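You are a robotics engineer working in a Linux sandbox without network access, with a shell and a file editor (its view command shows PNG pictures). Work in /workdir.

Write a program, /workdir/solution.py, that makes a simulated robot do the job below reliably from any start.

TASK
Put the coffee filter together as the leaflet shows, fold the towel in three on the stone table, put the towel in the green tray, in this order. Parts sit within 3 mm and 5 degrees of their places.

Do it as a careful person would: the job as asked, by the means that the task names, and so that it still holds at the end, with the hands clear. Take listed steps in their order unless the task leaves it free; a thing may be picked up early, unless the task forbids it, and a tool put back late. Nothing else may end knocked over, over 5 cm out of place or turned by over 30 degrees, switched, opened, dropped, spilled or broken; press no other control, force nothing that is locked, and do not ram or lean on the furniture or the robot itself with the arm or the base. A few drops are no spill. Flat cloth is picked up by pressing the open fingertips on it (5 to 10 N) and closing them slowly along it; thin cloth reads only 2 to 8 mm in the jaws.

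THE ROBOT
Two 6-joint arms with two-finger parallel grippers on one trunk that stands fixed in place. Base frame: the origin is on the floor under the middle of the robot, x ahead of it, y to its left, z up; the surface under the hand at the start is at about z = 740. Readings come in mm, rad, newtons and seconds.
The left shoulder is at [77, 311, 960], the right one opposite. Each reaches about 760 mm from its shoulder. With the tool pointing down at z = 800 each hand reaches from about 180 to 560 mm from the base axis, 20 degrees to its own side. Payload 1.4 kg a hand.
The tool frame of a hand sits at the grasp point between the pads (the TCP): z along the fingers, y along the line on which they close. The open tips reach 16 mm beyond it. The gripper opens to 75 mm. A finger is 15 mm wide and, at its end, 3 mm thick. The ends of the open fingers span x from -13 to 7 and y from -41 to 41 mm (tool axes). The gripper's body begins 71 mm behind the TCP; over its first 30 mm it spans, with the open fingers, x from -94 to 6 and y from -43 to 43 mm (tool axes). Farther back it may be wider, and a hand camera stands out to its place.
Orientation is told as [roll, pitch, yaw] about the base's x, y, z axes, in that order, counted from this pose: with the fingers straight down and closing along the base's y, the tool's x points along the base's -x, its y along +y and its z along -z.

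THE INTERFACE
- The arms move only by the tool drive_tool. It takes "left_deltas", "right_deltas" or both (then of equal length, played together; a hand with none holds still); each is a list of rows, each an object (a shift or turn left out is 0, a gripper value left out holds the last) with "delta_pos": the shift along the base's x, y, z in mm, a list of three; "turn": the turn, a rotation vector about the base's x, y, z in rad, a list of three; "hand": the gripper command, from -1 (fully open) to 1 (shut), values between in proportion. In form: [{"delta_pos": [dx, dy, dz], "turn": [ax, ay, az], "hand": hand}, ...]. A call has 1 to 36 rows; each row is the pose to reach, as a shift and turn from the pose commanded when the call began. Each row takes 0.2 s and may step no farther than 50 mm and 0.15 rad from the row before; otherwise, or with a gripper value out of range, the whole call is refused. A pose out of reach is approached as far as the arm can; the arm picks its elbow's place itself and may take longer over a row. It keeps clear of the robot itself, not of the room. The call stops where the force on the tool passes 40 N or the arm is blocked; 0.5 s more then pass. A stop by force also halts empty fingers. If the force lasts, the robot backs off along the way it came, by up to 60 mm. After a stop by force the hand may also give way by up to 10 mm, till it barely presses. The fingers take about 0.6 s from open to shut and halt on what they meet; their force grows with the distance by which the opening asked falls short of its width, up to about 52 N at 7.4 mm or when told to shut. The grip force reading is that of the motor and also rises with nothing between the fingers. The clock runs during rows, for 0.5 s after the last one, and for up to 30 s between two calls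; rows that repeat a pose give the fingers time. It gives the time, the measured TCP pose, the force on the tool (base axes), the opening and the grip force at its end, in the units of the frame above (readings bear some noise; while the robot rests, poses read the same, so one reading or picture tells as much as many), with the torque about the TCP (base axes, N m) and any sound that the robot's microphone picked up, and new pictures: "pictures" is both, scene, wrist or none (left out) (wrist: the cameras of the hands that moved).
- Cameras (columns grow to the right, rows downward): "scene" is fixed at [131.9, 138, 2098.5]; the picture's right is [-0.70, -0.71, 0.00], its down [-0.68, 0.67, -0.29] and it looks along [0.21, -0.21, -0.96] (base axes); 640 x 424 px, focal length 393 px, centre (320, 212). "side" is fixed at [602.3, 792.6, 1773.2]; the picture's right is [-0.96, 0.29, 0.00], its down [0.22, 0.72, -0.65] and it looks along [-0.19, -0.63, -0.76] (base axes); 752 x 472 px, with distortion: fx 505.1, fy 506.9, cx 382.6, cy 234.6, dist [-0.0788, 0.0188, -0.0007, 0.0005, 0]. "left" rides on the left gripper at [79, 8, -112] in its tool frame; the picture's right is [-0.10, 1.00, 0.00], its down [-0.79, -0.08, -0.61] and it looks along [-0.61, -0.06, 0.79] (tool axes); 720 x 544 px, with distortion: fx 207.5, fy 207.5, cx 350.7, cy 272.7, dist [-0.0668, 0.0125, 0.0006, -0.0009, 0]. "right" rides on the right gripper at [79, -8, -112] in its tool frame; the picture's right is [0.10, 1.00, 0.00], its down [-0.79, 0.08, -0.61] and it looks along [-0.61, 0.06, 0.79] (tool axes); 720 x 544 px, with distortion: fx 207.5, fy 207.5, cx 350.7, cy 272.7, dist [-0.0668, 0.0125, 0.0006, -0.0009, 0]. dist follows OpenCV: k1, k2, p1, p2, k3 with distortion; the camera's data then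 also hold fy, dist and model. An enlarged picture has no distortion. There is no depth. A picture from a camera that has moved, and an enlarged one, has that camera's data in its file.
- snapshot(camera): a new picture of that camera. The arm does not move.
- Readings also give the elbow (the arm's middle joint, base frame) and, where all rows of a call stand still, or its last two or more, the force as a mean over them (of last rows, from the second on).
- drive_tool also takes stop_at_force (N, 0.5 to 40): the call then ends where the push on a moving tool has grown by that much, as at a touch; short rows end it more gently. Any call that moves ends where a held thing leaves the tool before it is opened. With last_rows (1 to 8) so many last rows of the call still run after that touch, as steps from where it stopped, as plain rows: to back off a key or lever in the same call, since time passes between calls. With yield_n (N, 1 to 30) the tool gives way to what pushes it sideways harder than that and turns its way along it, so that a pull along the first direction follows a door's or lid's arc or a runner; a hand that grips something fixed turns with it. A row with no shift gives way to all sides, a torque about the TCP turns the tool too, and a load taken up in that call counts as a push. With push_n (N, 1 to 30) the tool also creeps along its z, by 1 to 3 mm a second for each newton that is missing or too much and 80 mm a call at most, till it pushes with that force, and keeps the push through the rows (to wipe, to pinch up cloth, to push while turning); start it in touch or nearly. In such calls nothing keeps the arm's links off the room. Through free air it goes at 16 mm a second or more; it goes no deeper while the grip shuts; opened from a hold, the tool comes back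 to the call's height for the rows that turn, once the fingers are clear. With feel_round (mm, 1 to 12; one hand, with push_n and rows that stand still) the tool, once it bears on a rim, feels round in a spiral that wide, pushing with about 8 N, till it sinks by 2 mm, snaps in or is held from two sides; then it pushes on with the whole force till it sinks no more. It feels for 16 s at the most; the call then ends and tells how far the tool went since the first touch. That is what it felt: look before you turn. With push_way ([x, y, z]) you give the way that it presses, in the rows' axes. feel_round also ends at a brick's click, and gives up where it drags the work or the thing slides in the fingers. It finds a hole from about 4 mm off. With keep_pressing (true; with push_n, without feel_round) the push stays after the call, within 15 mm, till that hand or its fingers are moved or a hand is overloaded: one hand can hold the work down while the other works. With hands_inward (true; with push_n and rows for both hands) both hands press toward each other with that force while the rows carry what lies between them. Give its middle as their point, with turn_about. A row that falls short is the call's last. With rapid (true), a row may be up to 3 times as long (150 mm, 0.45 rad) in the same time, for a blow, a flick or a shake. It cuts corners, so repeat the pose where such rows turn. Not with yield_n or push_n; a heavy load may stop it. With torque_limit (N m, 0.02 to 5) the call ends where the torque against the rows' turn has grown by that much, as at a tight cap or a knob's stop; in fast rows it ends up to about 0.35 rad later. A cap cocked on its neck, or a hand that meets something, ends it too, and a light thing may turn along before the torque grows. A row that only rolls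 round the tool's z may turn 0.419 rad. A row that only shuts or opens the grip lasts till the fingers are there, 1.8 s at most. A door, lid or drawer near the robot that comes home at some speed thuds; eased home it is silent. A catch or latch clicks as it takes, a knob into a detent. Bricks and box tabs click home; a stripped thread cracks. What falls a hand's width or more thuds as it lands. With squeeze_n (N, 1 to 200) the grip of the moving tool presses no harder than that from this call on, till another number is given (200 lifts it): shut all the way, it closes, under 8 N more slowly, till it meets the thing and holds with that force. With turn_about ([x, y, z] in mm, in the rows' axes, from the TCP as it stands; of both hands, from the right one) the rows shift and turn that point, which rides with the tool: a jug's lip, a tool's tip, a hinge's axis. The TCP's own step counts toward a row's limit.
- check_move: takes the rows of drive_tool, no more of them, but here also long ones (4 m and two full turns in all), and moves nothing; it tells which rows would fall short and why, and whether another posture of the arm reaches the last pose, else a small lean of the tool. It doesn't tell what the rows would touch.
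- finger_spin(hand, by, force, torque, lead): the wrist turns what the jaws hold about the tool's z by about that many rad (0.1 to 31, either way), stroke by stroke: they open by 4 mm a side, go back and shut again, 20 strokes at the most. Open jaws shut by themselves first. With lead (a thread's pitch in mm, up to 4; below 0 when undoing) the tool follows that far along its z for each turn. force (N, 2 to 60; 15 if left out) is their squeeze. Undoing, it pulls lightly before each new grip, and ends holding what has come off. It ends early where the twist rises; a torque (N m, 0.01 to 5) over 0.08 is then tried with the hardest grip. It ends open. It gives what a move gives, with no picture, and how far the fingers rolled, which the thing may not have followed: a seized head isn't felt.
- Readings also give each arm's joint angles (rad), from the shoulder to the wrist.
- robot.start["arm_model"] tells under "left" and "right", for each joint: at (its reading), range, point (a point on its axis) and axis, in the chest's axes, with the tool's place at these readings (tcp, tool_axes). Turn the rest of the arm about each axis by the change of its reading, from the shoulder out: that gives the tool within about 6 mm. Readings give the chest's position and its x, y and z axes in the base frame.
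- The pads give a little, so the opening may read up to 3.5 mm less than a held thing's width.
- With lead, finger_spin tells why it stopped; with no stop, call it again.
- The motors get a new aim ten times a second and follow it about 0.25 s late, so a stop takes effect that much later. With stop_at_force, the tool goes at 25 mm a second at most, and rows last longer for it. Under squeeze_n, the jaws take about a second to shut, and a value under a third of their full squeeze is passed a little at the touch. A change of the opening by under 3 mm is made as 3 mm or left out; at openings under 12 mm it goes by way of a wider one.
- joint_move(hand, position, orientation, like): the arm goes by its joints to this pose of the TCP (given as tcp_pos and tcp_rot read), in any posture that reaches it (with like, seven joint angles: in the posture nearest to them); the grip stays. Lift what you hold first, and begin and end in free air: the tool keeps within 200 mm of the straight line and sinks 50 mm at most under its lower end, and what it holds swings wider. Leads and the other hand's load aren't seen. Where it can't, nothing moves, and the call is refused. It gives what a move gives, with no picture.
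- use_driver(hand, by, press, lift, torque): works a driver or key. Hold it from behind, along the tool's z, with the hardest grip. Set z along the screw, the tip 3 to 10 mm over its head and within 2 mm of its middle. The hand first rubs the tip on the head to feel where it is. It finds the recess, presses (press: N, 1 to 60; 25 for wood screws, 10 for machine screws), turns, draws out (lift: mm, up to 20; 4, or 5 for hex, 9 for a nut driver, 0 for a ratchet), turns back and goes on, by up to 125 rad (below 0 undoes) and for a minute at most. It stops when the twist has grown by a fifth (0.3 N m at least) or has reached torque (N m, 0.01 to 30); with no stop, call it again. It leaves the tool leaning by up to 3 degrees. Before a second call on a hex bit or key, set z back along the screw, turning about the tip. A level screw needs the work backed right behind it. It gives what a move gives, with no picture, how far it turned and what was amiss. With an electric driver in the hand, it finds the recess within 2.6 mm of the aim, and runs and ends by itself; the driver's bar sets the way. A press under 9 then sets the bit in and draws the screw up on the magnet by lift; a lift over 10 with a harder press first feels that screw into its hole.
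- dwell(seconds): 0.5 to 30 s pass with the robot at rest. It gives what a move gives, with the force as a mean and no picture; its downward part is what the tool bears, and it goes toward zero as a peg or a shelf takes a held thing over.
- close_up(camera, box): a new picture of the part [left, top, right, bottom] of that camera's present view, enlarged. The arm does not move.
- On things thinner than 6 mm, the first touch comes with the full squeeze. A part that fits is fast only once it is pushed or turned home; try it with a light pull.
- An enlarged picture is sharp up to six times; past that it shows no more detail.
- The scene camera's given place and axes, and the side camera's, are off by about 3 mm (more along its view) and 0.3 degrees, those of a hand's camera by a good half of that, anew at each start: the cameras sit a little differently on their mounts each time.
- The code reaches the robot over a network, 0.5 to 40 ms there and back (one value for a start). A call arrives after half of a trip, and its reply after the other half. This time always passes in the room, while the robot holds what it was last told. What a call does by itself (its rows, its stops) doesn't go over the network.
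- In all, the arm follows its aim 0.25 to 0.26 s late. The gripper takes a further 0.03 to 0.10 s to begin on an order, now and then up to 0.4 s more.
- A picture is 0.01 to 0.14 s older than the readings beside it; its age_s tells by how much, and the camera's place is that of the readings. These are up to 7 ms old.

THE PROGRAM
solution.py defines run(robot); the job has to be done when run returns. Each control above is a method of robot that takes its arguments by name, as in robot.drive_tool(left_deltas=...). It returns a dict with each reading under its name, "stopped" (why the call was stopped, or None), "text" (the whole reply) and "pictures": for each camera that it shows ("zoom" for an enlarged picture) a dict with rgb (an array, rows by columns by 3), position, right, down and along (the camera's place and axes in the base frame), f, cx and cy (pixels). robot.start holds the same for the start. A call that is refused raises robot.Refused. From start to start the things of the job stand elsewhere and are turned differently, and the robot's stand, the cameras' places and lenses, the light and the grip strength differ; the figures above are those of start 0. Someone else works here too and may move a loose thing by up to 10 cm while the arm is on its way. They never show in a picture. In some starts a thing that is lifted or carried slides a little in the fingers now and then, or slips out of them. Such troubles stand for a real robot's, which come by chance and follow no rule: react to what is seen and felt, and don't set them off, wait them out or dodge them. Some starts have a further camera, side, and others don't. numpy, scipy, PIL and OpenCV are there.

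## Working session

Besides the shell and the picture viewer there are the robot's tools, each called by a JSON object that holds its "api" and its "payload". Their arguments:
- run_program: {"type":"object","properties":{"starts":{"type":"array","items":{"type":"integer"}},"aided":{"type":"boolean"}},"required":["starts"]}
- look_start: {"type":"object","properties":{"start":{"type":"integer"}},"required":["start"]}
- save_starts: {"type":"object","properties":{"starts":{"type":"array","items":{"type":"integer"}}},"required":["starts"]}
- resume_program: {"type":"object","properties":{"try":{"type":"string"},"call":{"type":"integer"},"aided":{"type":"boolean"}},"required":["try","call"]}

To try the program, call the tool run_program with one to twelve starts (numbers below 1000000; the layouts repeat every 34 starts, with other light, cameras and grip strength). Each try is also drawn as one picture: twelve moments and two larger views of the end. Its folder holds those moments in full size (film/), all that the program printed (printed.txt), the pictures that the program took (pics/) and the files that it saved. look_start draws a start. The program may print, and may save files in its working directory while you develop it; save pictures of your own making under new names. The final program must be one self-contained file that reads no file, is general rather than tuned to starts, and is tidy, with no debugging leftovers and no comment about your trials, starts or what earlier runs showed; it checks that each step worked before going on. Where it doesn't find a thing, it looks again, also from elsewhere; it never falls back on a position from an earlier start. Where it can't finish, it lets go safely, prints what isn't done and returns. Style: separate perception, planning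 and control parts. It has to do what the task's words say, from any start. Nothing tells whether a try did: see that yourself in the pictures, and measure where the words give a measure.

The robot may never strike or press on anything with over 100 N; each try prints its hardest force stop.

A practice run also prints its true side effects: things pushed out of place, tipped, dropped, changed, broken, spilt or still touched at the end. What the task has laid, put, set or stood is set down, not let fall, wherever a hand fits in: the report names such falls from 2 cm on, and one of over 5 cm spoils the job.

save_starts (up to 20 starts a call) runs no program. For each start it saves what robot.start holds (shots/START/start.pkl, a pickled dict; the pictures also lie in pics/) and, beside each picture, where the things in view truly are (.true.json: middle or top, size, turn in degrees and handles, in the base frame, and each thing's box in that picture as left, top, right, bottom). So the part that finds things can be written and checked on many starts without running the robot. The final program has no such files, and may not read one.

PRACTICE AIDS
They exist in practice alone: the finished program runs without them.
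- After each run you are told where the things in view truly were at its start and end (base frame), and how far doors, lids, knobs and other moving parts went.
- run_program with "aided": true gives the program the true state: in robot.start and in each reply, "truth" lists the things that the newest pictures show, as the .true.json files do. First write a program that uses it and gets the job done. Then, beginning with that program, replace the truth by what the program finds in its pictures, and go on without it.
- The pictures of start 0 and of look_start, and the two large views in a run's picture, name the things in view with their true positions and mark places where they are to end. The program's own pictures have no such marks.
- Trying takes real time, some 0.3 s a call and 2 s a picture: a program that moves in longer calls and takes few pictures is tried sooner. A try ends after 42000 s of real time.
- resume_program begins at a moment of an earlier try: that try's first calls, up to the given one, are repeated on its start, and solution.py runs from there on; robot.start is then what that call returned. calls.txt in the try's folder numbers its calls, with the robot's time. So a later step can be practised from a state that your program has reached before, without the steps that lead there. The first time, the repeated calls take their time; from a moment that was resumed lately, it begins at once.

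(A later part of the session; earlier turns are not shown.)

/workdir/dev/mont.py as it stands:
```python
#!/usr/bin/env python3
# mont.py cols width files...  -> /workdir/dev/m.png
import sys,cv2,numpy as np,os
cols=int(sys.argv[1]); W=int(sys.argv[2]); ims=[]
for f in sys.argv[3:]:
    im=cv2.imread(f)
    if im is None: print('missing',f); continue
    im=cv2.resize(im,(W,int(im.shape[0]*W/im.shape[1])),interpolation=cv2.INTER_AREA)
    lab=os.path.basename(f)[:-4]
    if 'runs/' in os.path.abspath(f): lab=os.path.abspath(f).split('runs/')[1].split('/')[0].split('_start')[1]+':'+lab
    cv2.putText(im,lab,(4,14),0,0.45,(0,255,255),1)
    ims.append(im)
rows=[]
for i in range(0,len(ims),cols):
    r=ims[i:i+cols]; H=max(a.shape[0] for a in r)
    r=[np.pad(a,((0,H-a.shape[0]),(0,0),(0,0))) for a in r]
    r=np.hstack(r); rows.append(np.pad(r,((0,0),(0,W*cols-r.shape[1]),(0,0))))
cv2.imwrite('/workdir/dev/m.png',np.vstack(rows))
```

{"api": "run_program", "payload": {"starts": [3,4,8,10,11,14,15,16,17,26,29,31], "aided": true}}

```text
start 3: the program ran to its end; ended at 260 s after 264 calls; force stops 0; side effects: none; picture: runs/023_start3/film.png
truly, at the start (base frame, mm): plain filter cup middle [529.0, 259.0, 777.0], turned 46.0 degrees; pierced filter chamber middle [270.0, 186.0, 778.0], turned 159.0 degrees; filter plunger middle [275.0, 320.0, 773.0], turned -148.0 degrees; filter lid middle [423.0, 205.0, 761.0], turned -79.0 degrees; towel middle [511.0, -59.0, 766.0], its own corners [[550.0, -69.0, 741.0], [499.0, -154.0, 741.0], [540.0, -127.0, 770.0], [462.0, 35.0, 741.0]], 17% lying open; stone table top [595.0, -50.0, 740.0], turned -90.0 degrees; towel tray top [417.0, -341.0, 744.0], turned -88.0 degrees; coffee filter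 board middle [402.0, 267.0, 744.0], turned -93.0 degrees; green tray middle [417.0, -341.0, 751.0], turned -88.0 degrees
truly, at the end (base frame, mm): plain filter cup middle [468.0, 271.0, 777.0], turned 50.0 degrees; pierced filter chamber middle [467.0, 271.0, 833.0], turned 147.0 degrees; filter plunger middle [465.0, 271.0, 831.0], turned 160.0 degrees; filter lid middle [466.0, 270.0, 873.0], turned -126.0 degrees; towel middle [511.0, -59.0, 766.0], its own corners [[550.0, -69.0, 741.0], [499.0, -154.0, 741.0], [540.0, -127.0, 770.0], [462.0, 35.0, 741.0]], 17% lying open; stone table top [595.0, -50.0, 740.0], turned -90.0 degrees; towel tray top [417.0, -341.0, 744.0], turned -88.0 degrees; green tray middle [417.0, -341.0, 751.0], turned -88.0 degrees; coffee filter board middle [402.0, 267.0, 744.0], turned -93.0 degrees

start 4: the program ran to its end; ended at 267 s after 276 calls; force stops 0; side effects: none; picture: runs/023_start4/film.png
truly, at the start (base frame, mm): plain filter cup middle [577.0, 276.0, 777.0], turned -28.0 degrees; pierced filter chamber middle [318.0, 240.0, 782.0], turned -114.0 degrees; filter plunger middle [294.0, 323.0, 773.0], turned -167.0 degrees; filter lid middle [466.0, 300.0, 761.0], turned 93.0 degrees; towel middle [499.0, -58.0, 761.0], its own corners [[565.0, -69.0, 741.0], [538.0, -157.0, 741.0], [508.0, -147.0, 765.0], [416.0, 2.0, 741.0]], 23% lying open; stone table top [595.0, -50.0, 740.0], turned -90.0 degrees; towel tray top [393.0, -372.0, 744.0], turned -97.0 degrees; coffee filter board middle [431.0, 298.0, 744.0], turned -87.0 degrees; green tray middle [393.0, -372.0, 751.0], turned -97.0 degrees
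truly, at the end (base frame, mm): plain filter cup middle [395.0, 295.0, 777.0], turned -26.0 degrees; pierced filter chamber middle [394.0, 295.0, 833.0], turned -107.0 degrees; filter plunger middle [394.0, 294.0, 831.0], turned 149.0 degrees; filter lid middle [394.0, 295.0, 873.0], turned 127.0 degrees; towel middle [499.0, -58.0, 761.0], its own corners [[565.0, -69.0, 741.0], [538.0, -157.0, 741.0], [508.0, -147.0, 765.0], [416.0, 2.0, 741.0]], 23% lying open; stone table top [595.0, -50.0, 740.0], turned -90.0 degrees; towel tray top [393.0, -372.0, 744.0], turned -97.0 degrees; green tray middle [393.0, -372.0, 751.0], turned -97.0 degrees; coffee filter board middle [431.0, 298.0, 744.0], turned -87.0 degrees

start 8: the program ran to its end; ended at 238 s after 247 calls; force stops 0; side effects: none; picture: runs/023_start8/film.png
truly, at the start (base frame, mm): plain filter cup middle [592.0, 292.0, 775.0], turned -130.0 degrees; pierced filter chamber middle [322.0, 299.0, 782.0], turned -100.0 degrees; filter plunger middle [340.0, 187.0, 773.0], turned -34.0 degrees; filter lid middle [496.0, 195.0, 760.0], turned -77.0 degrees; towel middle [377.0, -43.0, 763.0], its own corners [[439.0, -45.0, 741.0], [417.0, -132.0, 741.0], [411.0, -130.0, 741.0], [278.0, -28.0, 741.0]], 20% lying open; stone table top [595.0, -50.0, 740.0], turned -90.0 degrees; towel tray top [418.0, -310.0, 744.0], turned -82.0 degrees; coffee filter board middle [436.0, 256.0, 744.0], turned -80.0 degrees; green tray middle [418.0, -310.0, 751.0], turned -82.0 degrees
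truly, at the end (base frame, mm): plain filter cup middle [466.0, 295.0, 777.0], turned -109.0 degrees; pierced filter chamber middle [466.0, 295.0, 833.0], turned -98.0 degrees; filter plunger middle [465.0, 294.0, 831.0], turned -15.0 degrees; filter lid middle [467.0, 295.0, 873.0], turned -63.0 degrees; towel middle [377.0, -43.0, 763.0], its own corners [[439.0, -45.0, 741.0], [417.0, -132.0, 741.0], [411.0, -130.0, 741.0], [278.0, -28.0, 741.0]], 20% lying open; stone table top [595.0, -50.0, 740.0], turned -90.0 degrees; towel tray top [418.0, -310.0, 744.0], turned -82.0 degrees; green tray middle [418.0, -310.0, 751.0], turned -82.0 degrees; coffee filter board middle [436.0, 256.0, 744.0], turned -80.0 degrees

start 10: the program ran to its end; ended at 230 s after 242 calls; force stops 0; side effects: none; picture: runs/023_start10/film.png
truly, at the start (base frame, mm): plain filter cup middle [511.0, 220.0, 777.0], turned -24.0 degrees; pierced filter chamber middle [294.0, 216.0, 782.0], turned -155.0 degrees; filter plunger middle [509.0, 129.0, 771.0], turned 77.0 degrees; filter lid middle [414.0, 207.0, 761.0], turned 88.0 degrees; towel middle [448.0, -122.0, 766.0], its own corners [[490.0, -137.0, 741.0], [479.0, -233.0, 741.0], [466.0, -190.0, 757.0], [443.0, 1.0, 741.0]], 18% lying open; stone table top [545.0, -100.0, 740.0], turned -90.0 degrees; towel tray top [386.0, -439.0, 744.0], turned -104.0 degrees; coffee filter board middle [379.0, 208.0, 744.0], turned -92.0 degrees; green tray middle [386.0, -439.0, 751.0], turned -104.0 degrees
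truly, at the end (base frame, mm): plain filter cup middle [485.0, 235.0, 777.0], turned -10.0 degrees; pierced filter chamber middle [485.0, 236.0, 833.0], turned -110.0 degrees; filter plunger middle [484.0, 234.0, 831.0], turned 89.0 degrees; filter lid middle [486.0, 236.0, 873.0], turned 69.0 degrees; towel middle [448.0, -122.0, 766.0], its own corners [[490.0, -137.0, 741.0], [479.0, -233.0, 741.0], [466.0, -190.0, 757.0], [443.0, 1.0, 741.0]], 18% lying open; stone table top [545.0, -100.0, 740.0], turned -90.0 degrees; towel tray top [386.0, -439.0, 744.0], turned -104.0 degrees; coffee filter board middle [379.0, 208.0, 744.0], turned -92.0 degrees; green tray middle [386.0, -439.0, 751.0], turned -104.0 degrees

start 11: the program ran to its end; ended at 323 s after 334 calls; force stops 0; side effects: none; picture: runs/023_start11/film.png
truly, at the start (base frame, mm): plain filter cup middle [534.0, 152.0, 777.0], turned 88.0 degrees; pierced filter chamber middle [382.0, 264.0, 782.0], turned 58.0 degrees; filter plunger middle [221.0, 244.0, 770.0], turned -57.0 degrees; filter lid middle [521.0, 233.0, 761.0], turned 69.0 degrees; towel middle [434.0, -112.0, 762.0], its own corners [[481.0, -129.0, 741.0], [442.0, -219.0, 741.0], [453.0, -206.0, 752.0], [454.0, 2.0, 741.0]], 21% lying open; stone table top [545.0, -100.0, 740.0], turned -90.0 degrees; towel tray top [370.0, -419.0, 744.0], turned -86.0 degrees; green tray middle [370.0, -419.0, 751.0], turned -86.0 degrees; coffee filter board middle [385.0, 204.0, 744.0], turned -89.0 degrees
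truly, at the end (base frame, mm): plain filter cup middle [455.0, 204.0, 777.0], turned 93.0 degrees; pierced filter chamber middle [454.0, 204.0, 833.0], turned 53.0 degrees; filter plunger middle [454.0, 204.0, 831.0], turned -36.0 degrees; filter lid middle [454.0, 204.0, 873.0], turned 66.0 degrees; towel middle [434.0, -112.0, 762.0], its own corners [[481.0, -129.0, 741.0], [442.0, -219.0, 741.0], [453.0, -206.0, 752.0], [454.0, 2.0, 741.0]], 21% lying open; stone table top [545.0, -100.0, 740.0], turned -90.0 degrees; towel tray top [370.0, -419.0, 744.0], turned -86.0 degrees; green tray middle [370.0, -419.0, 751.0], turned -86.0 degrees; coffee filter board middle [386.0, 204.0, 744.0], turned -89.0 degrees

start 14: the program ran to its end; ended at 268 s after 260 calls; force stops 0; side effects: none; picture: runs/023_start14/film.png
truly, at the start (base frame, mm): plain filter cup middle [322.0, -41.0, 777.0], turned 1.0 degrees; pierced filter chamber middle [556.0, -161.0, 782.0], turned -131.0 degrees; filter plunger middle [375.0, 34.0, 773.0], turned 134.0 degrees; filter lid middle [451.0, -129.0, 761.0], turned 45.0 degrees; towel middle [319.0, -360.0, 762.0], its own corners [[338.0, -398.0, 741.0], [236.0, -412.0, 741.0], [274.0, -429.0, 776.0], [438.0, -299.0, 741.0]], 21% lying open; stone table top [350.0, -421.0, 740.0], turned -135.0 degrees; towel tray top [35.0, -461.0, 744.0], turned -134.0 degrees; green tray middle [35.0, -461.0, 751.0], turned -134.0 degrees; coffee filter board middle [426.0, -105.0, 744.0], turned -135.0 degrees
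truly, at the end (base frame, mm): plain filter cup middle [354.0, -26.0, 777.0], turned 0.0 degrees; pierced filter chamber middle [353.0, -27.0, 833.0], turned -99.0 degrees; filter plunger middle [375.0, 34.0, 773.0], turned 134.0 degrees; filter lid middle [451.0, -129.0, 761.0], turned 45.0 degrees; towel middle [319.0, -360.0, 762.0], its own corners [[338.0, -398.0, 741.0], [236.0, -412.0, 741.0], [274.0, -429.0, 776.0], [438.0, -299.0, 741.0]], 21% lying open; stone table top [350.0, -421.0, 740.0], turned -135.0 degrees; towel tray top [35.0, -461.0, 744.0], turned -134.0 degrees; coffee filter board middle [426.0, -105.0, 744.0], turned -135.0 degrees

start 15: the program ran to its end; ended at 256 s after 265 calls; force stops 0; side effects: none; picture: runs/023_start15/film.png
truly, at the start (base frame, mm): plain filter cup middle [548.0, 228.0, 777.0], turned -107.0 degrees; pierced filter chamber middle [373.0, 297.0, 782.0], turned -158.0 degrees; filter plunger middle [290.0, 302.0, 773.0], turned -64.0 degrees; filter lid middle [472.0, 285.0, 761.0], turned 83.0 degrees; towel middle [516.0, -39.0, 763.0], its own corners [[563.0, -44.0, 741.0], [525.0, -153.0, 741.0], [543.0, -118.0, 765.0], [554.0, 100.0, 741.0]], 21% lying open; stone table top [595.0, -50.0, 740.0], turned -90.0 degrees; towel tray top [411.0, -299.0, 744.0], turned -96.0 degrees; green tray middle [411.0, -299.0, 751.0], turned -96.0 degrees; coffee filter board middle [438.0, 290.0, 744.0], turned -97.0 degrees
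truly, at the end (base frame, mm): plain filter cup middle [536.0, 318.0, 777.0], turned -98.0 degrees; pierced filter chamber middle [535.0, 318.0, 833.0], turned -155.0 degrees; filter plunger middle [535.0, 319.0, 831.0], turned -97.0 degrees; filter lid middle [534.0, 318.0, 873.0], turned 65.0 degrees; towel middle [516.0, -39.0, 763.0], its own corners [[563.0, -44.0, 741.0], [525.0, -153.0, 741.0], [543.0, -118.0, 765.0], [554.0, 100.0, 741.0]], 21% lying open; stone table top [595.0, -50.0, 740.0], turned -90.0 degrees; towel tray top [411.0, -299.0, 744.0], turned -96.0 degrees; green tray middle [411.0, -299.0, 751.0], turned -96.0 degrees; coffee filter board middle [438.0, 289.0, 744.0], turned -97.0 degrees

start 16: the program ran to its end; ended at 259 s after 275 calls; force stops 0; side effects: none; picture: runs/023_start16/film.png
truly, at the start (base frame, mm): plain filter cup middle [589.0, 187.0, 776.0], turned 110.0 degrees; pierced filter chamber middle [586.0, 276.0, 780.0], turned -50.0 degrees; filter plunger middle [294.0, 280.0, 770.0], turned -36.0 degrees; filter lid middle [326.0, 134.0, 760.0], turned 92.0 degrees; towel middle [423.0, -103.0, 759.0], its own corners [[476.0, -99.0, 741.0], [448.0, -193.0, 741.0], [430.0, -208.0, 749.0], [319.0, -25.0, 741.0]], 24% lying open; stone table top [595.0, -100.0, 740.0], turned -90.0 degrees; towel tray top [406.0, -389.0, 744.0], turned -98.0 degrees; green tray middle [406.0, -389.0, 751.0], turned -98.0 degrees; coffee filter board middle [428.0, 210.0, 744.0], turned -87.0 degrees
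truly, at the end (base frame, mm): plain filter cup middle [469.0, 228.0, 777.0], turned 100.0 degrees; pierced filter chamber middle [469.0, 228.0, 833.0], turned -57.0 degrees; filter plunger middle [467.0, 227.0, 831.0], turned 5.0 degrees; filter lid middle [469.0, 228.0, 873.0], turned 113.0 degrees; towel middle [423.0, -103.0, 759.0], its own corners [[476.0, -99.0, 741.0], [448.0, -193.0, 741.0], [430.0, -208.0, 749.0], [319.0, -25.0, 741.0]], 24% lying open; stone table top [595.0, -100.0, 740.0], turned -90.0 degrees; towel tray top [406.0, -389.0, 744.0], turned -98.0 degrees; green tray middle [406.0, -389.0, 751.0], turned -98.0 degrees; coffee filter board middle [428.0, 210.0, 744.0], turned -87.0 degrees

start 17: the program ran to its end; ended at 317 s after 308 calls; force stops 0; side effects: none; picture: runs/023_start17/film.png
truly, at the start (base frame, mm): plain filter cup middle [533.0, 164.0, 776.0], turned -52.0 degrees; pierced filter chamber middle [339.0, 163.0, 782.0], turned 92.0 degrees; filter plunger middle [216.0, 98.0, 771.0], turned 155.0 degrees; filter lid middle [409.0, 165.0, 761.0], turned 92.0 degrees; towel middle [385.0, -124.0, 770.0], its own corners [[435.0, -132.0, 741.0], [400.0, -218.0, 741.0], [434.0, -193.0, 776.0], [354.0, -11.0, 741.0]], 16% lying open; stone table top [545.0, -150.0, 740.0], turned -90.0 degrees; towel tray top [376.0, -465.0, 744.0], turned -90.0 degrees; coffee filter board middle [374.0, 164.0, 744.0], turned -88.0 degrees; green tray middle [376.0, -465.0, 751.0], turned -90.0 degrees
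truly, at the end (base frame, mm): plain filter cup middle [463.0, 208.0, 777.0], turned -48.0 degrees; pierced filter chamber middle [463.0, 208.0, 833.0], turned 104.0 degrees; filter plunger middle [216.0, 98.0, 771.0], turned 155.0 degrees; filter lid middle [409.0, 165.0, 761.0], turned 92.0 degrees; towel middle [385.0, -124.0, 770.0], its own corners [[435.0, -132.0, 741.0], [400.0, -218.0, 741.0], [434.0, -193.0, 776.0], [354.0, -11.0, 741.0]], 16% lying open; stone table top [545.0, -150.0, 740.0], turned -90.0 degrees; towel tray top [376.0, -465.0, 744.0], turned -90.0 degrees; coffee filter board middle [374.0, 164.0, 744.0], turned -88.0 degrees; green tray middle [376.0, -465.0, 751.0], turned -90.0 degrees

start 26: the program ran to its end; ended at 216 s after 215 calls; force stops 0; side effects: none; picture: runs/023_start26/film.png
truly, at the start (base frame, mm): plain filter cup middle [471.0, 193.0, 775.0], turned 101.0 degrees; pierced filter chamber middle [300.0, 181.0, 780.0], turned -120.0 degrees; filter plunger middle [266.0, 315.0, 770.0], turned 42.0 degrees; filter lid middle [468.0, 271.0, 761.0], turned 94.0 degrees; towel middle [447.0, -4.0, 765.0], its own corners [[497.0, -13.0, 741.0], [463.0, -102.0, 741.0], [459.0, -91.0, 743.0], [472.0, 127.0, 741.0]], 20% lying open; stone table top [595.0, -50.0, 740.0], turned -90.0 degrees; towel tray top [384.0, -338.0, 744.0], turned -92.0 degrees; coffee filter board middle [433.0, 269.0, 744.0], turned -86.0 degrees; green tray middle [384.0, -338.0, 751.0], turned -92.0 degrees
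truly, at the end (base frame, mm): plain filter cup middle [399.0, 267.0, 777.0], turned 111.0 degrees; pierced filter chamber middle [399.0, 268.0, 833.0], turned -98.0 degrees; filter plunger middle [250.0, 375.0, 765.0], turned 29.0 degrees; filter lid middle [468.0, 272.0, 761.0], turned 94.0 degrees; towel middle [447.0, -4.0, 765.0], its own corners [[497.0, -13.0, 741.0], [463.0, -102.0, 741.0], [459.0, -91.0, 743.0], [472.0, 127.0, 741.0]], 20% lying open; stone table top [595.0, -50.0, 740.0], turned -90.0 degrees; towel tray top [384.0, -338.0, 744.0], turned -92.0 degrees; coffee filter board middle [433.0, 269.0, 744.0], turned -86.0 degrees; green tray middle [384.0, -338.0, 751.0], turned -92.0 degrees; pizza box leaflet middle [653.0, 830.0, 803.0], turned -90.0 degrees; tomato chutney pot middle [590.0, 435.0, 523.0], turned -90.0 degrees; mint chutney pot middle [515.0, 435.0, 523.0], turned -90.0 degrees; soya carton middle [668.0, 435.0, 524.0], turned -90.0 degrees; snack board middle [630.0, 435.0, 504.0], turned -90.0 degrees

start 29: the program ran to its end; ended at 347 s after 363 calls; force stops 0; side effects: none; picture: runs/023_start29/film.png
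truly, at the start (base frame, mm): plain filter cup middle [311.0, 141.0, 774.0], turned -83.0 degrees; pierced filter chamber middle [217.0, 187.0, 780.0], turned -128.0 degrees; filter plunger middle [274.0, 278.0, 773.0], turned -76.0 degrees; filter lid middle [417.0, 215.0, 761.0], turned 87.0 degrees; towel middle [447.0, -99.0, 768.0], its own corners [[491.0, -119.0, 741.0], [443.0, -190.0, 741.0], [477.0, -168.0, 778.0], [369.0, 13.0, 759.0]], 18% lying open; stone table top [545.0, -100.0, 740.0], turned -90.0 degrees; towel tray top [374.0, -399.0, 744.0], turned -98.0 degrees; coffee filter board middle [382.0, 217.0, 744.0], turned -93.0 degrees; green tray middle [374.0, -399.0, 751.0], turned -98.0 degrees
truly, at the end (base frame, mm): plain filter cup middle [341.0, 222.0, 777.0], turned -66.0 degrees; pierced filter chamber middle [341.0, 223.0, 833.0], turned -118.0 degrees; filter plunger middle [342.0, 221.0, 831.0], turned -42.0 degrees; filter lid middle [342.0, 223.0, 873.0], turned 119.0 degrees; towel middle [447.0, -99.0, 768.0], its own corners [[491.0, -119.0, 741.0], [443.0, -190.0, 741.0], [477.0, -168.0, 778.0], [369.0, 13.0, 759.0]], 18% lying open; stone table top [545.0, -100.0, 740.0], turned -90.0 degrees; towel tray top [374.0, -399.0, 744.0], turned -98.0 degrees; green tray middle [374.0, -399.0, 751.0], turned -98.0 degrees; coffee filter board middle [382.0, 217.0, 744.0], turned -93.0 degrees

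start 31: the program ran to its end; ended at 232 s after 238 calls; force stops 0; side effects: none; picture: runs/023_start31/film.png
truly, at the start (base frame, mm): plain filter cup middle [572.0, 208.0, 775.0], turned 61.0 degrees; pierced filter chamber middle [388.0, 262.0, 782.0], turned 98.0 degrees; filter plunger middle [293.0, 330.0, 770.0], turned 46.0 degrees; filter lid middle [553.0, 317.0, 761.0], turned 171.0 degrees; towel middle [422.0, -11.0, 764.0], its own corners [[471.0, -48.0, 741.0], [484.0, -121.0, 741.0], [467.0, -86.0, 773.0], [439.0, 106.0, 741.0]], 21% lying open; stone table top [595.0, -50.0, 740.0], turned -90.0 degrees; towel tray top [404.0, -340.0, 744.0], turned -94.0 degrees; coffee filter board middle [423.0, 267.0, 744.0], turned -82.0 degrees; green tray middle [404.0, -340.0, 751.0], turned -94.0 degrees
truly, at the end (base frame, mm): plain filter cup middle [467.0, 274.0, 777.0], turned 67.0 degrees; pierced filter chamber middle [468.0, 273.0, 833.0], turned 99.0 degrees; filter plunger middle [466.0, 273.0, 831.0], turned 3.0 degrees; filter lid middle [468.0, 273.0, 873.0], turned -171.0 degrees; towel middle [422.0, -11.0, 764.0], its own corners [[471.0, -48.0, 741.0], [484.0, -121.0, 741.0], [467.0, -86.0, 773.0], [439.0, 106.0, 741.0]], 21% lying open; stone table top [595.0, -50.0, 740.0], turned -90.0 degrees; towel tray top [404.0, -340.0, 744.0], turned -94.0 degrees; green tray middle [404.0, -340.0, 751.0], turned -94.0 degrees; coffee filter board middle [423.0, 267.0, 744.0], turned -82.0 degrees
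```

```bash
cd /workdir/runs; grep -h "NOTE.*slip_on\|NOTE.*lower" 023_start*/log.txt | cut -c1-150 | sed 's/NOTE #[0-9]* //' | head -40; for s in 14 17 26; do echo == $s; grep -v "^#[0-9]* t=" 023_start$s/log.txt | grep -v check_move | tail -14 | cut -c1-170; done; grep -c check_move 023_start*/log.txt
```

```text
slip_on [ 2.7 -0.8  2.4] {'cha': ([4, -1, 61], 7)} cup [482. 235. 777.] 0
lower_into [-0.8 -1.3  3.1] {'cha': ([-1, 0, 56], 0), 'plu': ([-1, -1, 56], 2)} cup [482. 235. 777.] 0
slip_on [ 3.1 -0.6  2.4] {'cha': ([1, 0, 56], 1), 'plu': ([0, -1, 54], 1), 'lid': ([3, 1, 98], 4)} cup [485. 235. 777.] 1
slip_on [ 2.8 -0.4  1.5] {'cha': ([5, -1, 59], 6)} cup [455. 204. 777.] 1
lower_into [-0.5 -0.3  4.4] {'cha': ([1, 0, 56], 0), 'plu': ([1, -1, 57], 1)} cup [455. 204. 777.] 0
slip_on [3.4 0.  3.1] {'cha': ([2, -1, 56], 2), 'plu': ([2, -2, 54], 2), 'lid': ([4, -2, 96], 3)} cup [456. 204. 778.] 2
slip_on [0.4 1.2 2.4] {'cha': ([2, 3, 59], 7)} cup [354. -26. 777.] 1
slip_on [ 4.2 -0.1  1.5] {'cha': ([4, -1, 60], 6)} cup [536. 321. 777.] 0
lower_into [-0.6 -0.5  3.6] {'cha': ([-1, 0, 56], 0), 'plu': ([-1, 1, 57], 2)} cup [535. 320. 777.] 0
slip_on [ 8.9 -0.5  2. ] {'cha': ([4, -1, 56], 3), 'plu': ([3, 0, 54], 3), 'lid': ([7, -2, 96], 3)} cup [538. 318. 778.] 3
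slip_on [5.9 0.  1.9] {'cha': ([4, -2, 57], 5)} cup [470. 228. 778.] 2
lower_into [-1.3 -0.1  4.4] {'cha': ([0, 0, 56], 0), 'plu': ([0, -1, 58], 2)} cup [468. 228. 777.] 0
slip_on [4.1 0.3 2.6] {'cha': ([1, 0, 56], 1), 'plu': ([0, -1, 55], 1), 'lid': ([3, 0, 98], 5)} cup [469. 228. 777.] 1
slip_on [2.6 0.3 1.3] {'cha': ([3, -2, 59], 6)} cup [464. 208. 777.] 0
slip_on [ 6.2 -0.2 -0.2] {'cha': ([2, 0, 56], 2)} cup [401. 266. 778.] 2
slip_on [ 2.4 -0.1  1.7] {'cha': ([5, -1, 60], 8)} cup [343. 221. 777.] 0
lower_into [-0.2 -0.8  4.4] {'cha': ([-1, 0, 56], 0), 'plu': ([1, -1, 58], 2)} cup [342. 221. 777.] 0
slip_on [ 3.  -0.1  1.6] {'cha': ([1, 1, 56], 1), 'plu': ([1, -1, 54], 1), 'lid': ([2, 1, 96], 1)} cup [341. 222. 777.] 1
slip_on [ 5.2 -0.1  1.5] {'cha': ([5, 0, 56], 6)} cup [465. 273. 779.] 4
lower_into [-0.7  0.6  5.2] {'cha': ([-1, 0, 56], 0), 'plu': ([-1, 0, 58], 2)} cup [462. 273. 777.] 0
slip_on [ 8.  -0.2  2.5] {'cha': ([4, -1, 56], 4), 'plu': ([2, -1, 55], 4), 'lid': ([8, 0, 97], 4)} cup [467. 271. 778.] 3
slip_on [ 3.8 -0.1  2.7] {'cha': ([4, -1, 59], 6)} cup [468. 274. 777.] 0
lower_into [-0.7  0.1  5.7] {'cha': ([-1, -1, 56], 0), 'plu': ([-2, -1, 59], 2)} cup [467. 274. 777.] 0
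slip_on [ 3.4 -0.1  1.8] {'cha': ([1, 0, 56], 1), 'plu': ([0, -1, 54], 1), 'lid': ([2, 0, 96], 1)} cup [467. 274. 777.] 1
slip_on [1.  0.1 2. ] {'cha': ([3, 0, 59], 8)} cup [398. 295. 777.] 1
slip_on [4.5 0.2 2. ] {'cha': ([5, 0, 57], 6)} cup [401. 295. 779.] 3
lower_into [-0.5 -0.2  5.7] {'cha': ([-1, 0, 56], 0), 'plu': ([-1, 0, 59], 2)} cup [398. 294. 777.] 0
slip_on [ 4.8 -0.5  1.7] {'cha': ([1, 0, 56], 1), 'plu': ([1, -1, 54], 1), 'lid': ([3, 0, 96], 3)} cup [395. 295. 778.] 1
slip_on [1.3 0.6 1.3] {'cha': ([4, 0, 59], 7)} cup [466. 295. 777.] 0
lower_into [-0.9 -0.4  4.4] {'cha': ([-1, 0, 56], 0), 'plu': ([0, 0, 58], 2)} cup [465. 295. 777.] 0
slip_on [4.5 0.2 1.9] {'cha': ([1, 0, 57], 1), 'plu': ([1, 0, 55], 1), 'lid': ([3, 0, 98], 3)} cup [466. 295. 777.] 1
== 14
    try: _run(robot)
         ~~~~^^^^^^^
  File "solution.py", line 2079, in run
    J.run(); note(J,"END")
    ~~~~~^^
  File "solution.py", line 1528, in run
    self.survey()
    ~~~~~~~~~~~^^
  File "solution.py", line 2063, in g
    r=f(s,*a,**k); print('STEP',name,[getattr(getattr(x,'kind',x),'name','') for x in a[:1]],r if isinstance(r,(bool,np.bool_)) else '','built',s.built,[k.name for k in s
  File "solution.py", line 1626, in survey
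    raise Failure("a part of the filter is not to be found upright")
<run_path>.Failure: a part of the filter is not to be found upright

== 17
STEP survey []  built 2 ['plunger', 'lid']
TRACK #308 plunger seen 0.00 moved [0. 0. 0.] tilt 18.5/19 err [ 1.9  4.  -1.8]
STEP relocate ['plunger'] False built 2 ['plunger', 'lid']
EXC Traceback (most recent call last):
  File "solution.py", line 2085, in run
    try: _run(robot)
         ~~~~^^^^^^^
  File "solution.py", line 2079, in run
    J.run(); note(J,"END")
    ~~~~~^^
  File "solution.py", line 1534, in run
    raise Failure(f"the {self.ORDER[self.built].name} does not go into its place")
<run_path>.Failure: the plunger does not go into its place

== 26
    try: _run(robot)
         ~~~~^^^^^^^
  File "solution.py", line 2079, in run
    J.run(); note(J,"END")
    ~~~~~^^
  File "solution.py", line 1528, in run
    self.survey()
    ~~~~~~~~~~~^^
  File "solution.py", line 2063, in g
    r=f(s,*a,**k); print('STEP',name,[getattr(getattr(x,'kind',x),'name','') for x in a[:1]],r if isinstance(r,(bool,np.bool_)) else '','built',s.built,[k.name for k in s
  File "solution.py", line 1626, in survey
    raise Failure("a part of the filter is not to be found upright")
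<run_path>.Failure: a part of the filter is not to be found upright

023_start10/log.txt:0
023_start11/log.txt:5
023_start14/log.txt:0
023_start15/log.txt:0
023_start16/log.txt:0
023_start17/log.txt:0
023_start26/log.txt:0
023_start29/log.txt:0
023_start3/log.txt:0
023_start31/log.txt:0
023_start4/log.txt:0
023_start8/log.txt:0
```

```bash
cd /workdir/runs; for s in 14 26; do echo == $s; grep -v "^#[0-9]* t=" 023_start$s/log.txt | grep -v check_move | sed -n '/STEP leave/,/EXC/p' | head -30 | cut -c1-150; done; echo; grep -A22 "STEP add" 023_start26/log.txt | grep "^#" | cut -c1-260 | head -14; cd ../dev; ls ../runs/023_start26/p_1[5-9]*.jpg ../runs/023_start14/p_1[5-9]*.jpg ../runs/023_start17/p_308.jpg
```

```text
== 14
STEP leave ['chamber'] True built 2 ['plunger', 'lid']
STEP add ['chamber'] True built 2 ['plunger', 'lid']
TRACK #154 plunger seen 0.32 moved [-1.5  0.3  0.3] tilt 4.1/0 err [1.  0.1 4.7]
STEP add ['plunger'] False built 2 ['plunger', 'lid']
TRACK #160 plunger seen 0.99 moved [-27.3 -11.2  57.5] tilt 0.8/0 err [  54.3 -173.9   55.5]
TRACK #160 lid seen 0.98 moved [-3.8 -1.5  6.4] tilt 0.8/0 err [-0.5 -1.1  4.4]
TRACK #163 plunger seen 0.47 moved [ 0.1  1.4 -0.1] tilt 7.3/0 err [ 5.1  0.9 -2.3]
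TRACK #163 lid seen 0.39 moved [ 3.8 -4.   1.9] tilt 13.2/0 err [-69.6 160.6  -0.2]
TRACK #169 chamber seen 0.76 moved [0.  1.2 5.9] tilt 1.4/0 err [ 3.4 -1.3  3.9]
STEP survey []  built 2 ['plunger', 'lid']
TRACK #173 plunger seen 0.39 moved [-0.7 -1.6  2.4] tilt 5.6/0 err [ 3.9 -0.3  0.2]
STEP add ['plunger'] False built 2 ['plunger', 'lid']
TRACK #179 plunger seen 0.96 moved [-26.7 -11.6  58.2] tilt 0.9/0 err [  55.  -174.3   56.2]
TRACK #179 lid seen 0.92 moved [-4.1 -0.9  6.2] tilt 0.9/0 err [-0.7 -0.5  4.2]
TRACK #182 plunger seen 0.46 moved [-1.4  1.1  2.4] tilt 5.7/0 err [3.4 1.2 0.3]
TRACK #182 lid seen 0.39 moved [-0.5 -8.5 13.6] tilt 14.8/0 err [-73.8 156.2  11.4]
TRACK #188 chamber seen 0.76 moved [-0.3  1.5  6. ] tilt 1.3/0 err [ 3.1 -1.   4. ]
STEP knob False
STEP in_place ['plunger'] False built 2 []
STEP knob False
STEP in_place ['plunger'] False built 2 []
STEP knob False
STEP in_place ['plunger'] False built 2 []
STEP knob False
STEP in_place ['plunger'] False built 2 []
EXC Traceback (most recent call last):
== 26
STEP leave ['chamber'] True built 2 ['plunger', 'lid']
STEP add ['chamber'] True built 2 ['plunger', 'lid']
TRACK #143 plunger seen 0.00 moved [0. 0. 0.] tilt 10.4/0 err [ 18.6 -59.    8.2]
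STEP add ['plunger'] False built 2 ['plunger', 'lid']
TRACK #149 plunger seen 0.46 moved [-14.3  -0.4  40.6] tilt 10.3/0 err [208.1 -97.3  46.2]
TRACK #149 lid seen 0.41 moved [-8.3 -1.4 11.1] tilt 7.9/0 err [-7.1 -1.1  9.1]
TRACK #152 plunger seen 0.89 moved [-0.1  1.7 -4.6] tilt 1.4/0 err [0.8 1.9 1.4]
TRACK #152 lid seen 0.47 moved [  8.3   5.3 -25.6] tilt 14.9/0 err [-208.3  107.5  -27.8]
TRACK #155 chamber seen 0.54 moved [-1.4  4.4  0.2] tilt 1.2/0 err [ 0.2  2.3 -1.8]
TRACK #197 lid seen 0.32 moved [-10.3  10.5  24.6] tilt 38.5/0 err [-11.7  12.8  21.5]
EXC Traceback (most recent call last):

#141 t=147/248 l[18] [251.7, 312.2, 825.3] F[0.3, -0.3, 1.6] op 35.0 
#144 t=151/253 l[14] [181.9, 322.8, 1032.5] F[0.8, -1.6, -1.6] op 35.0 
#147 t=154/257 l[7] [451.0, 263.0, 925.5] F[-3.0, 0.7, -0.5] op 75.0 
#150 t=157/261 l[6] [237.8, 348.9, 927.2] F[2.7, 0.0, 1.5] op 75.0 
#153 t=159/265 l[4] [379.9, 298.2, 927.4] F[-0.7, -0.6, 0.0] op 75.0 
#156 t=163/270 l[10] [175.5, 486.7, 926.7] F[-1.7, -3.0, -1.7] op 75.0 
#159 t=167/275 l[11] [306.6, 262.2, 926.8] F[-1.6, 0.5, -1.5] op 75.0 
#162 t=170/279 l[6] [168.0, 204.3, 928.8] F[0.4, 0.0, 0.4] op 75.0 
#165 t=173/283 l[8] [440.8, 132.0, 926.9] F[-2.0, 0.9, -0.7] op 75.0 
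#168 t=176/288 l[8] [168.1, 71.5, 928.6] F[0.9, -3.5, 0.1] op 75.0 
#171 t=180/293 l[11] [482.0, 340.6, 926.3] F[-3.0, -0.4, -1.0] op 75.0 
#174 t=182/296 l[3] [414.4, 268.9, 928.2] F[3.2, -0.7, 0.4] op 75.0 
#177 t=185/300 l[7] [407.0, 527.9, 926.4] F[-3.2, -1.9, -0.7] op 75.0 
#180 t=189/304 l[10] [678.2, 299.4, 926.0] F[-6.6, -1.0, -1.8] op 75.0 
../runs/023_start14/p_150.jpg
../runs/023_start14/p_154.jpg
../runs/023_start14/p_160.jpg
../runs/023_start14/p_163.jpg
../runs/023_start14/p_166.jpg
../runs/023_start14/p_169.jpg
../runs/023_start14/p_173.jpg
../runs/023_start14/p_179.jpg
../runs/023_start14/p_182.jpg
../runs/023_start14/p_185.jpg
../runs/023_start14/p_188.jpg
../runs/023_start14/p_191.jpg
../runs/023_start14/p_194.jpg
../runs/023_start14/p_197.jpg
../runs/023_start17/p_308.jpg
../runs/023_start26/p_152.jpg
../runs/023_start26/p_155.jpg
../runs/023_start26/p_158.jpg
../runs/023_start26/p_164.jpg
../runs/023_start26/p_167.jpg
../runs/023_start26/p_170.jpg
../runs/023_start26/p_173.jpg
../runs/023_start26/p_179.jpg
../runs/023_start26/p_182.jpg
../runs/023_start26/p_185.jpg
../runs/023_start26/p_188.jpg
../runs/023_start26/p_191.jpg
../runs/023_start26/p_197.jpg
```

```bash
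cd /workdir/dev; R=../runs/023_start; python3 mont.py 4 400 ${R}14/p_154.jpg ${R}14/p_163.jpg ${R}14/p_182.jpg ${R}17/p_308.jpg ${R}26/p_143.jpg ${R}26/p_149.jpg ${R}26/p_152.jpg ${R}26/p_173.jpg
```

```text
(no output)
```

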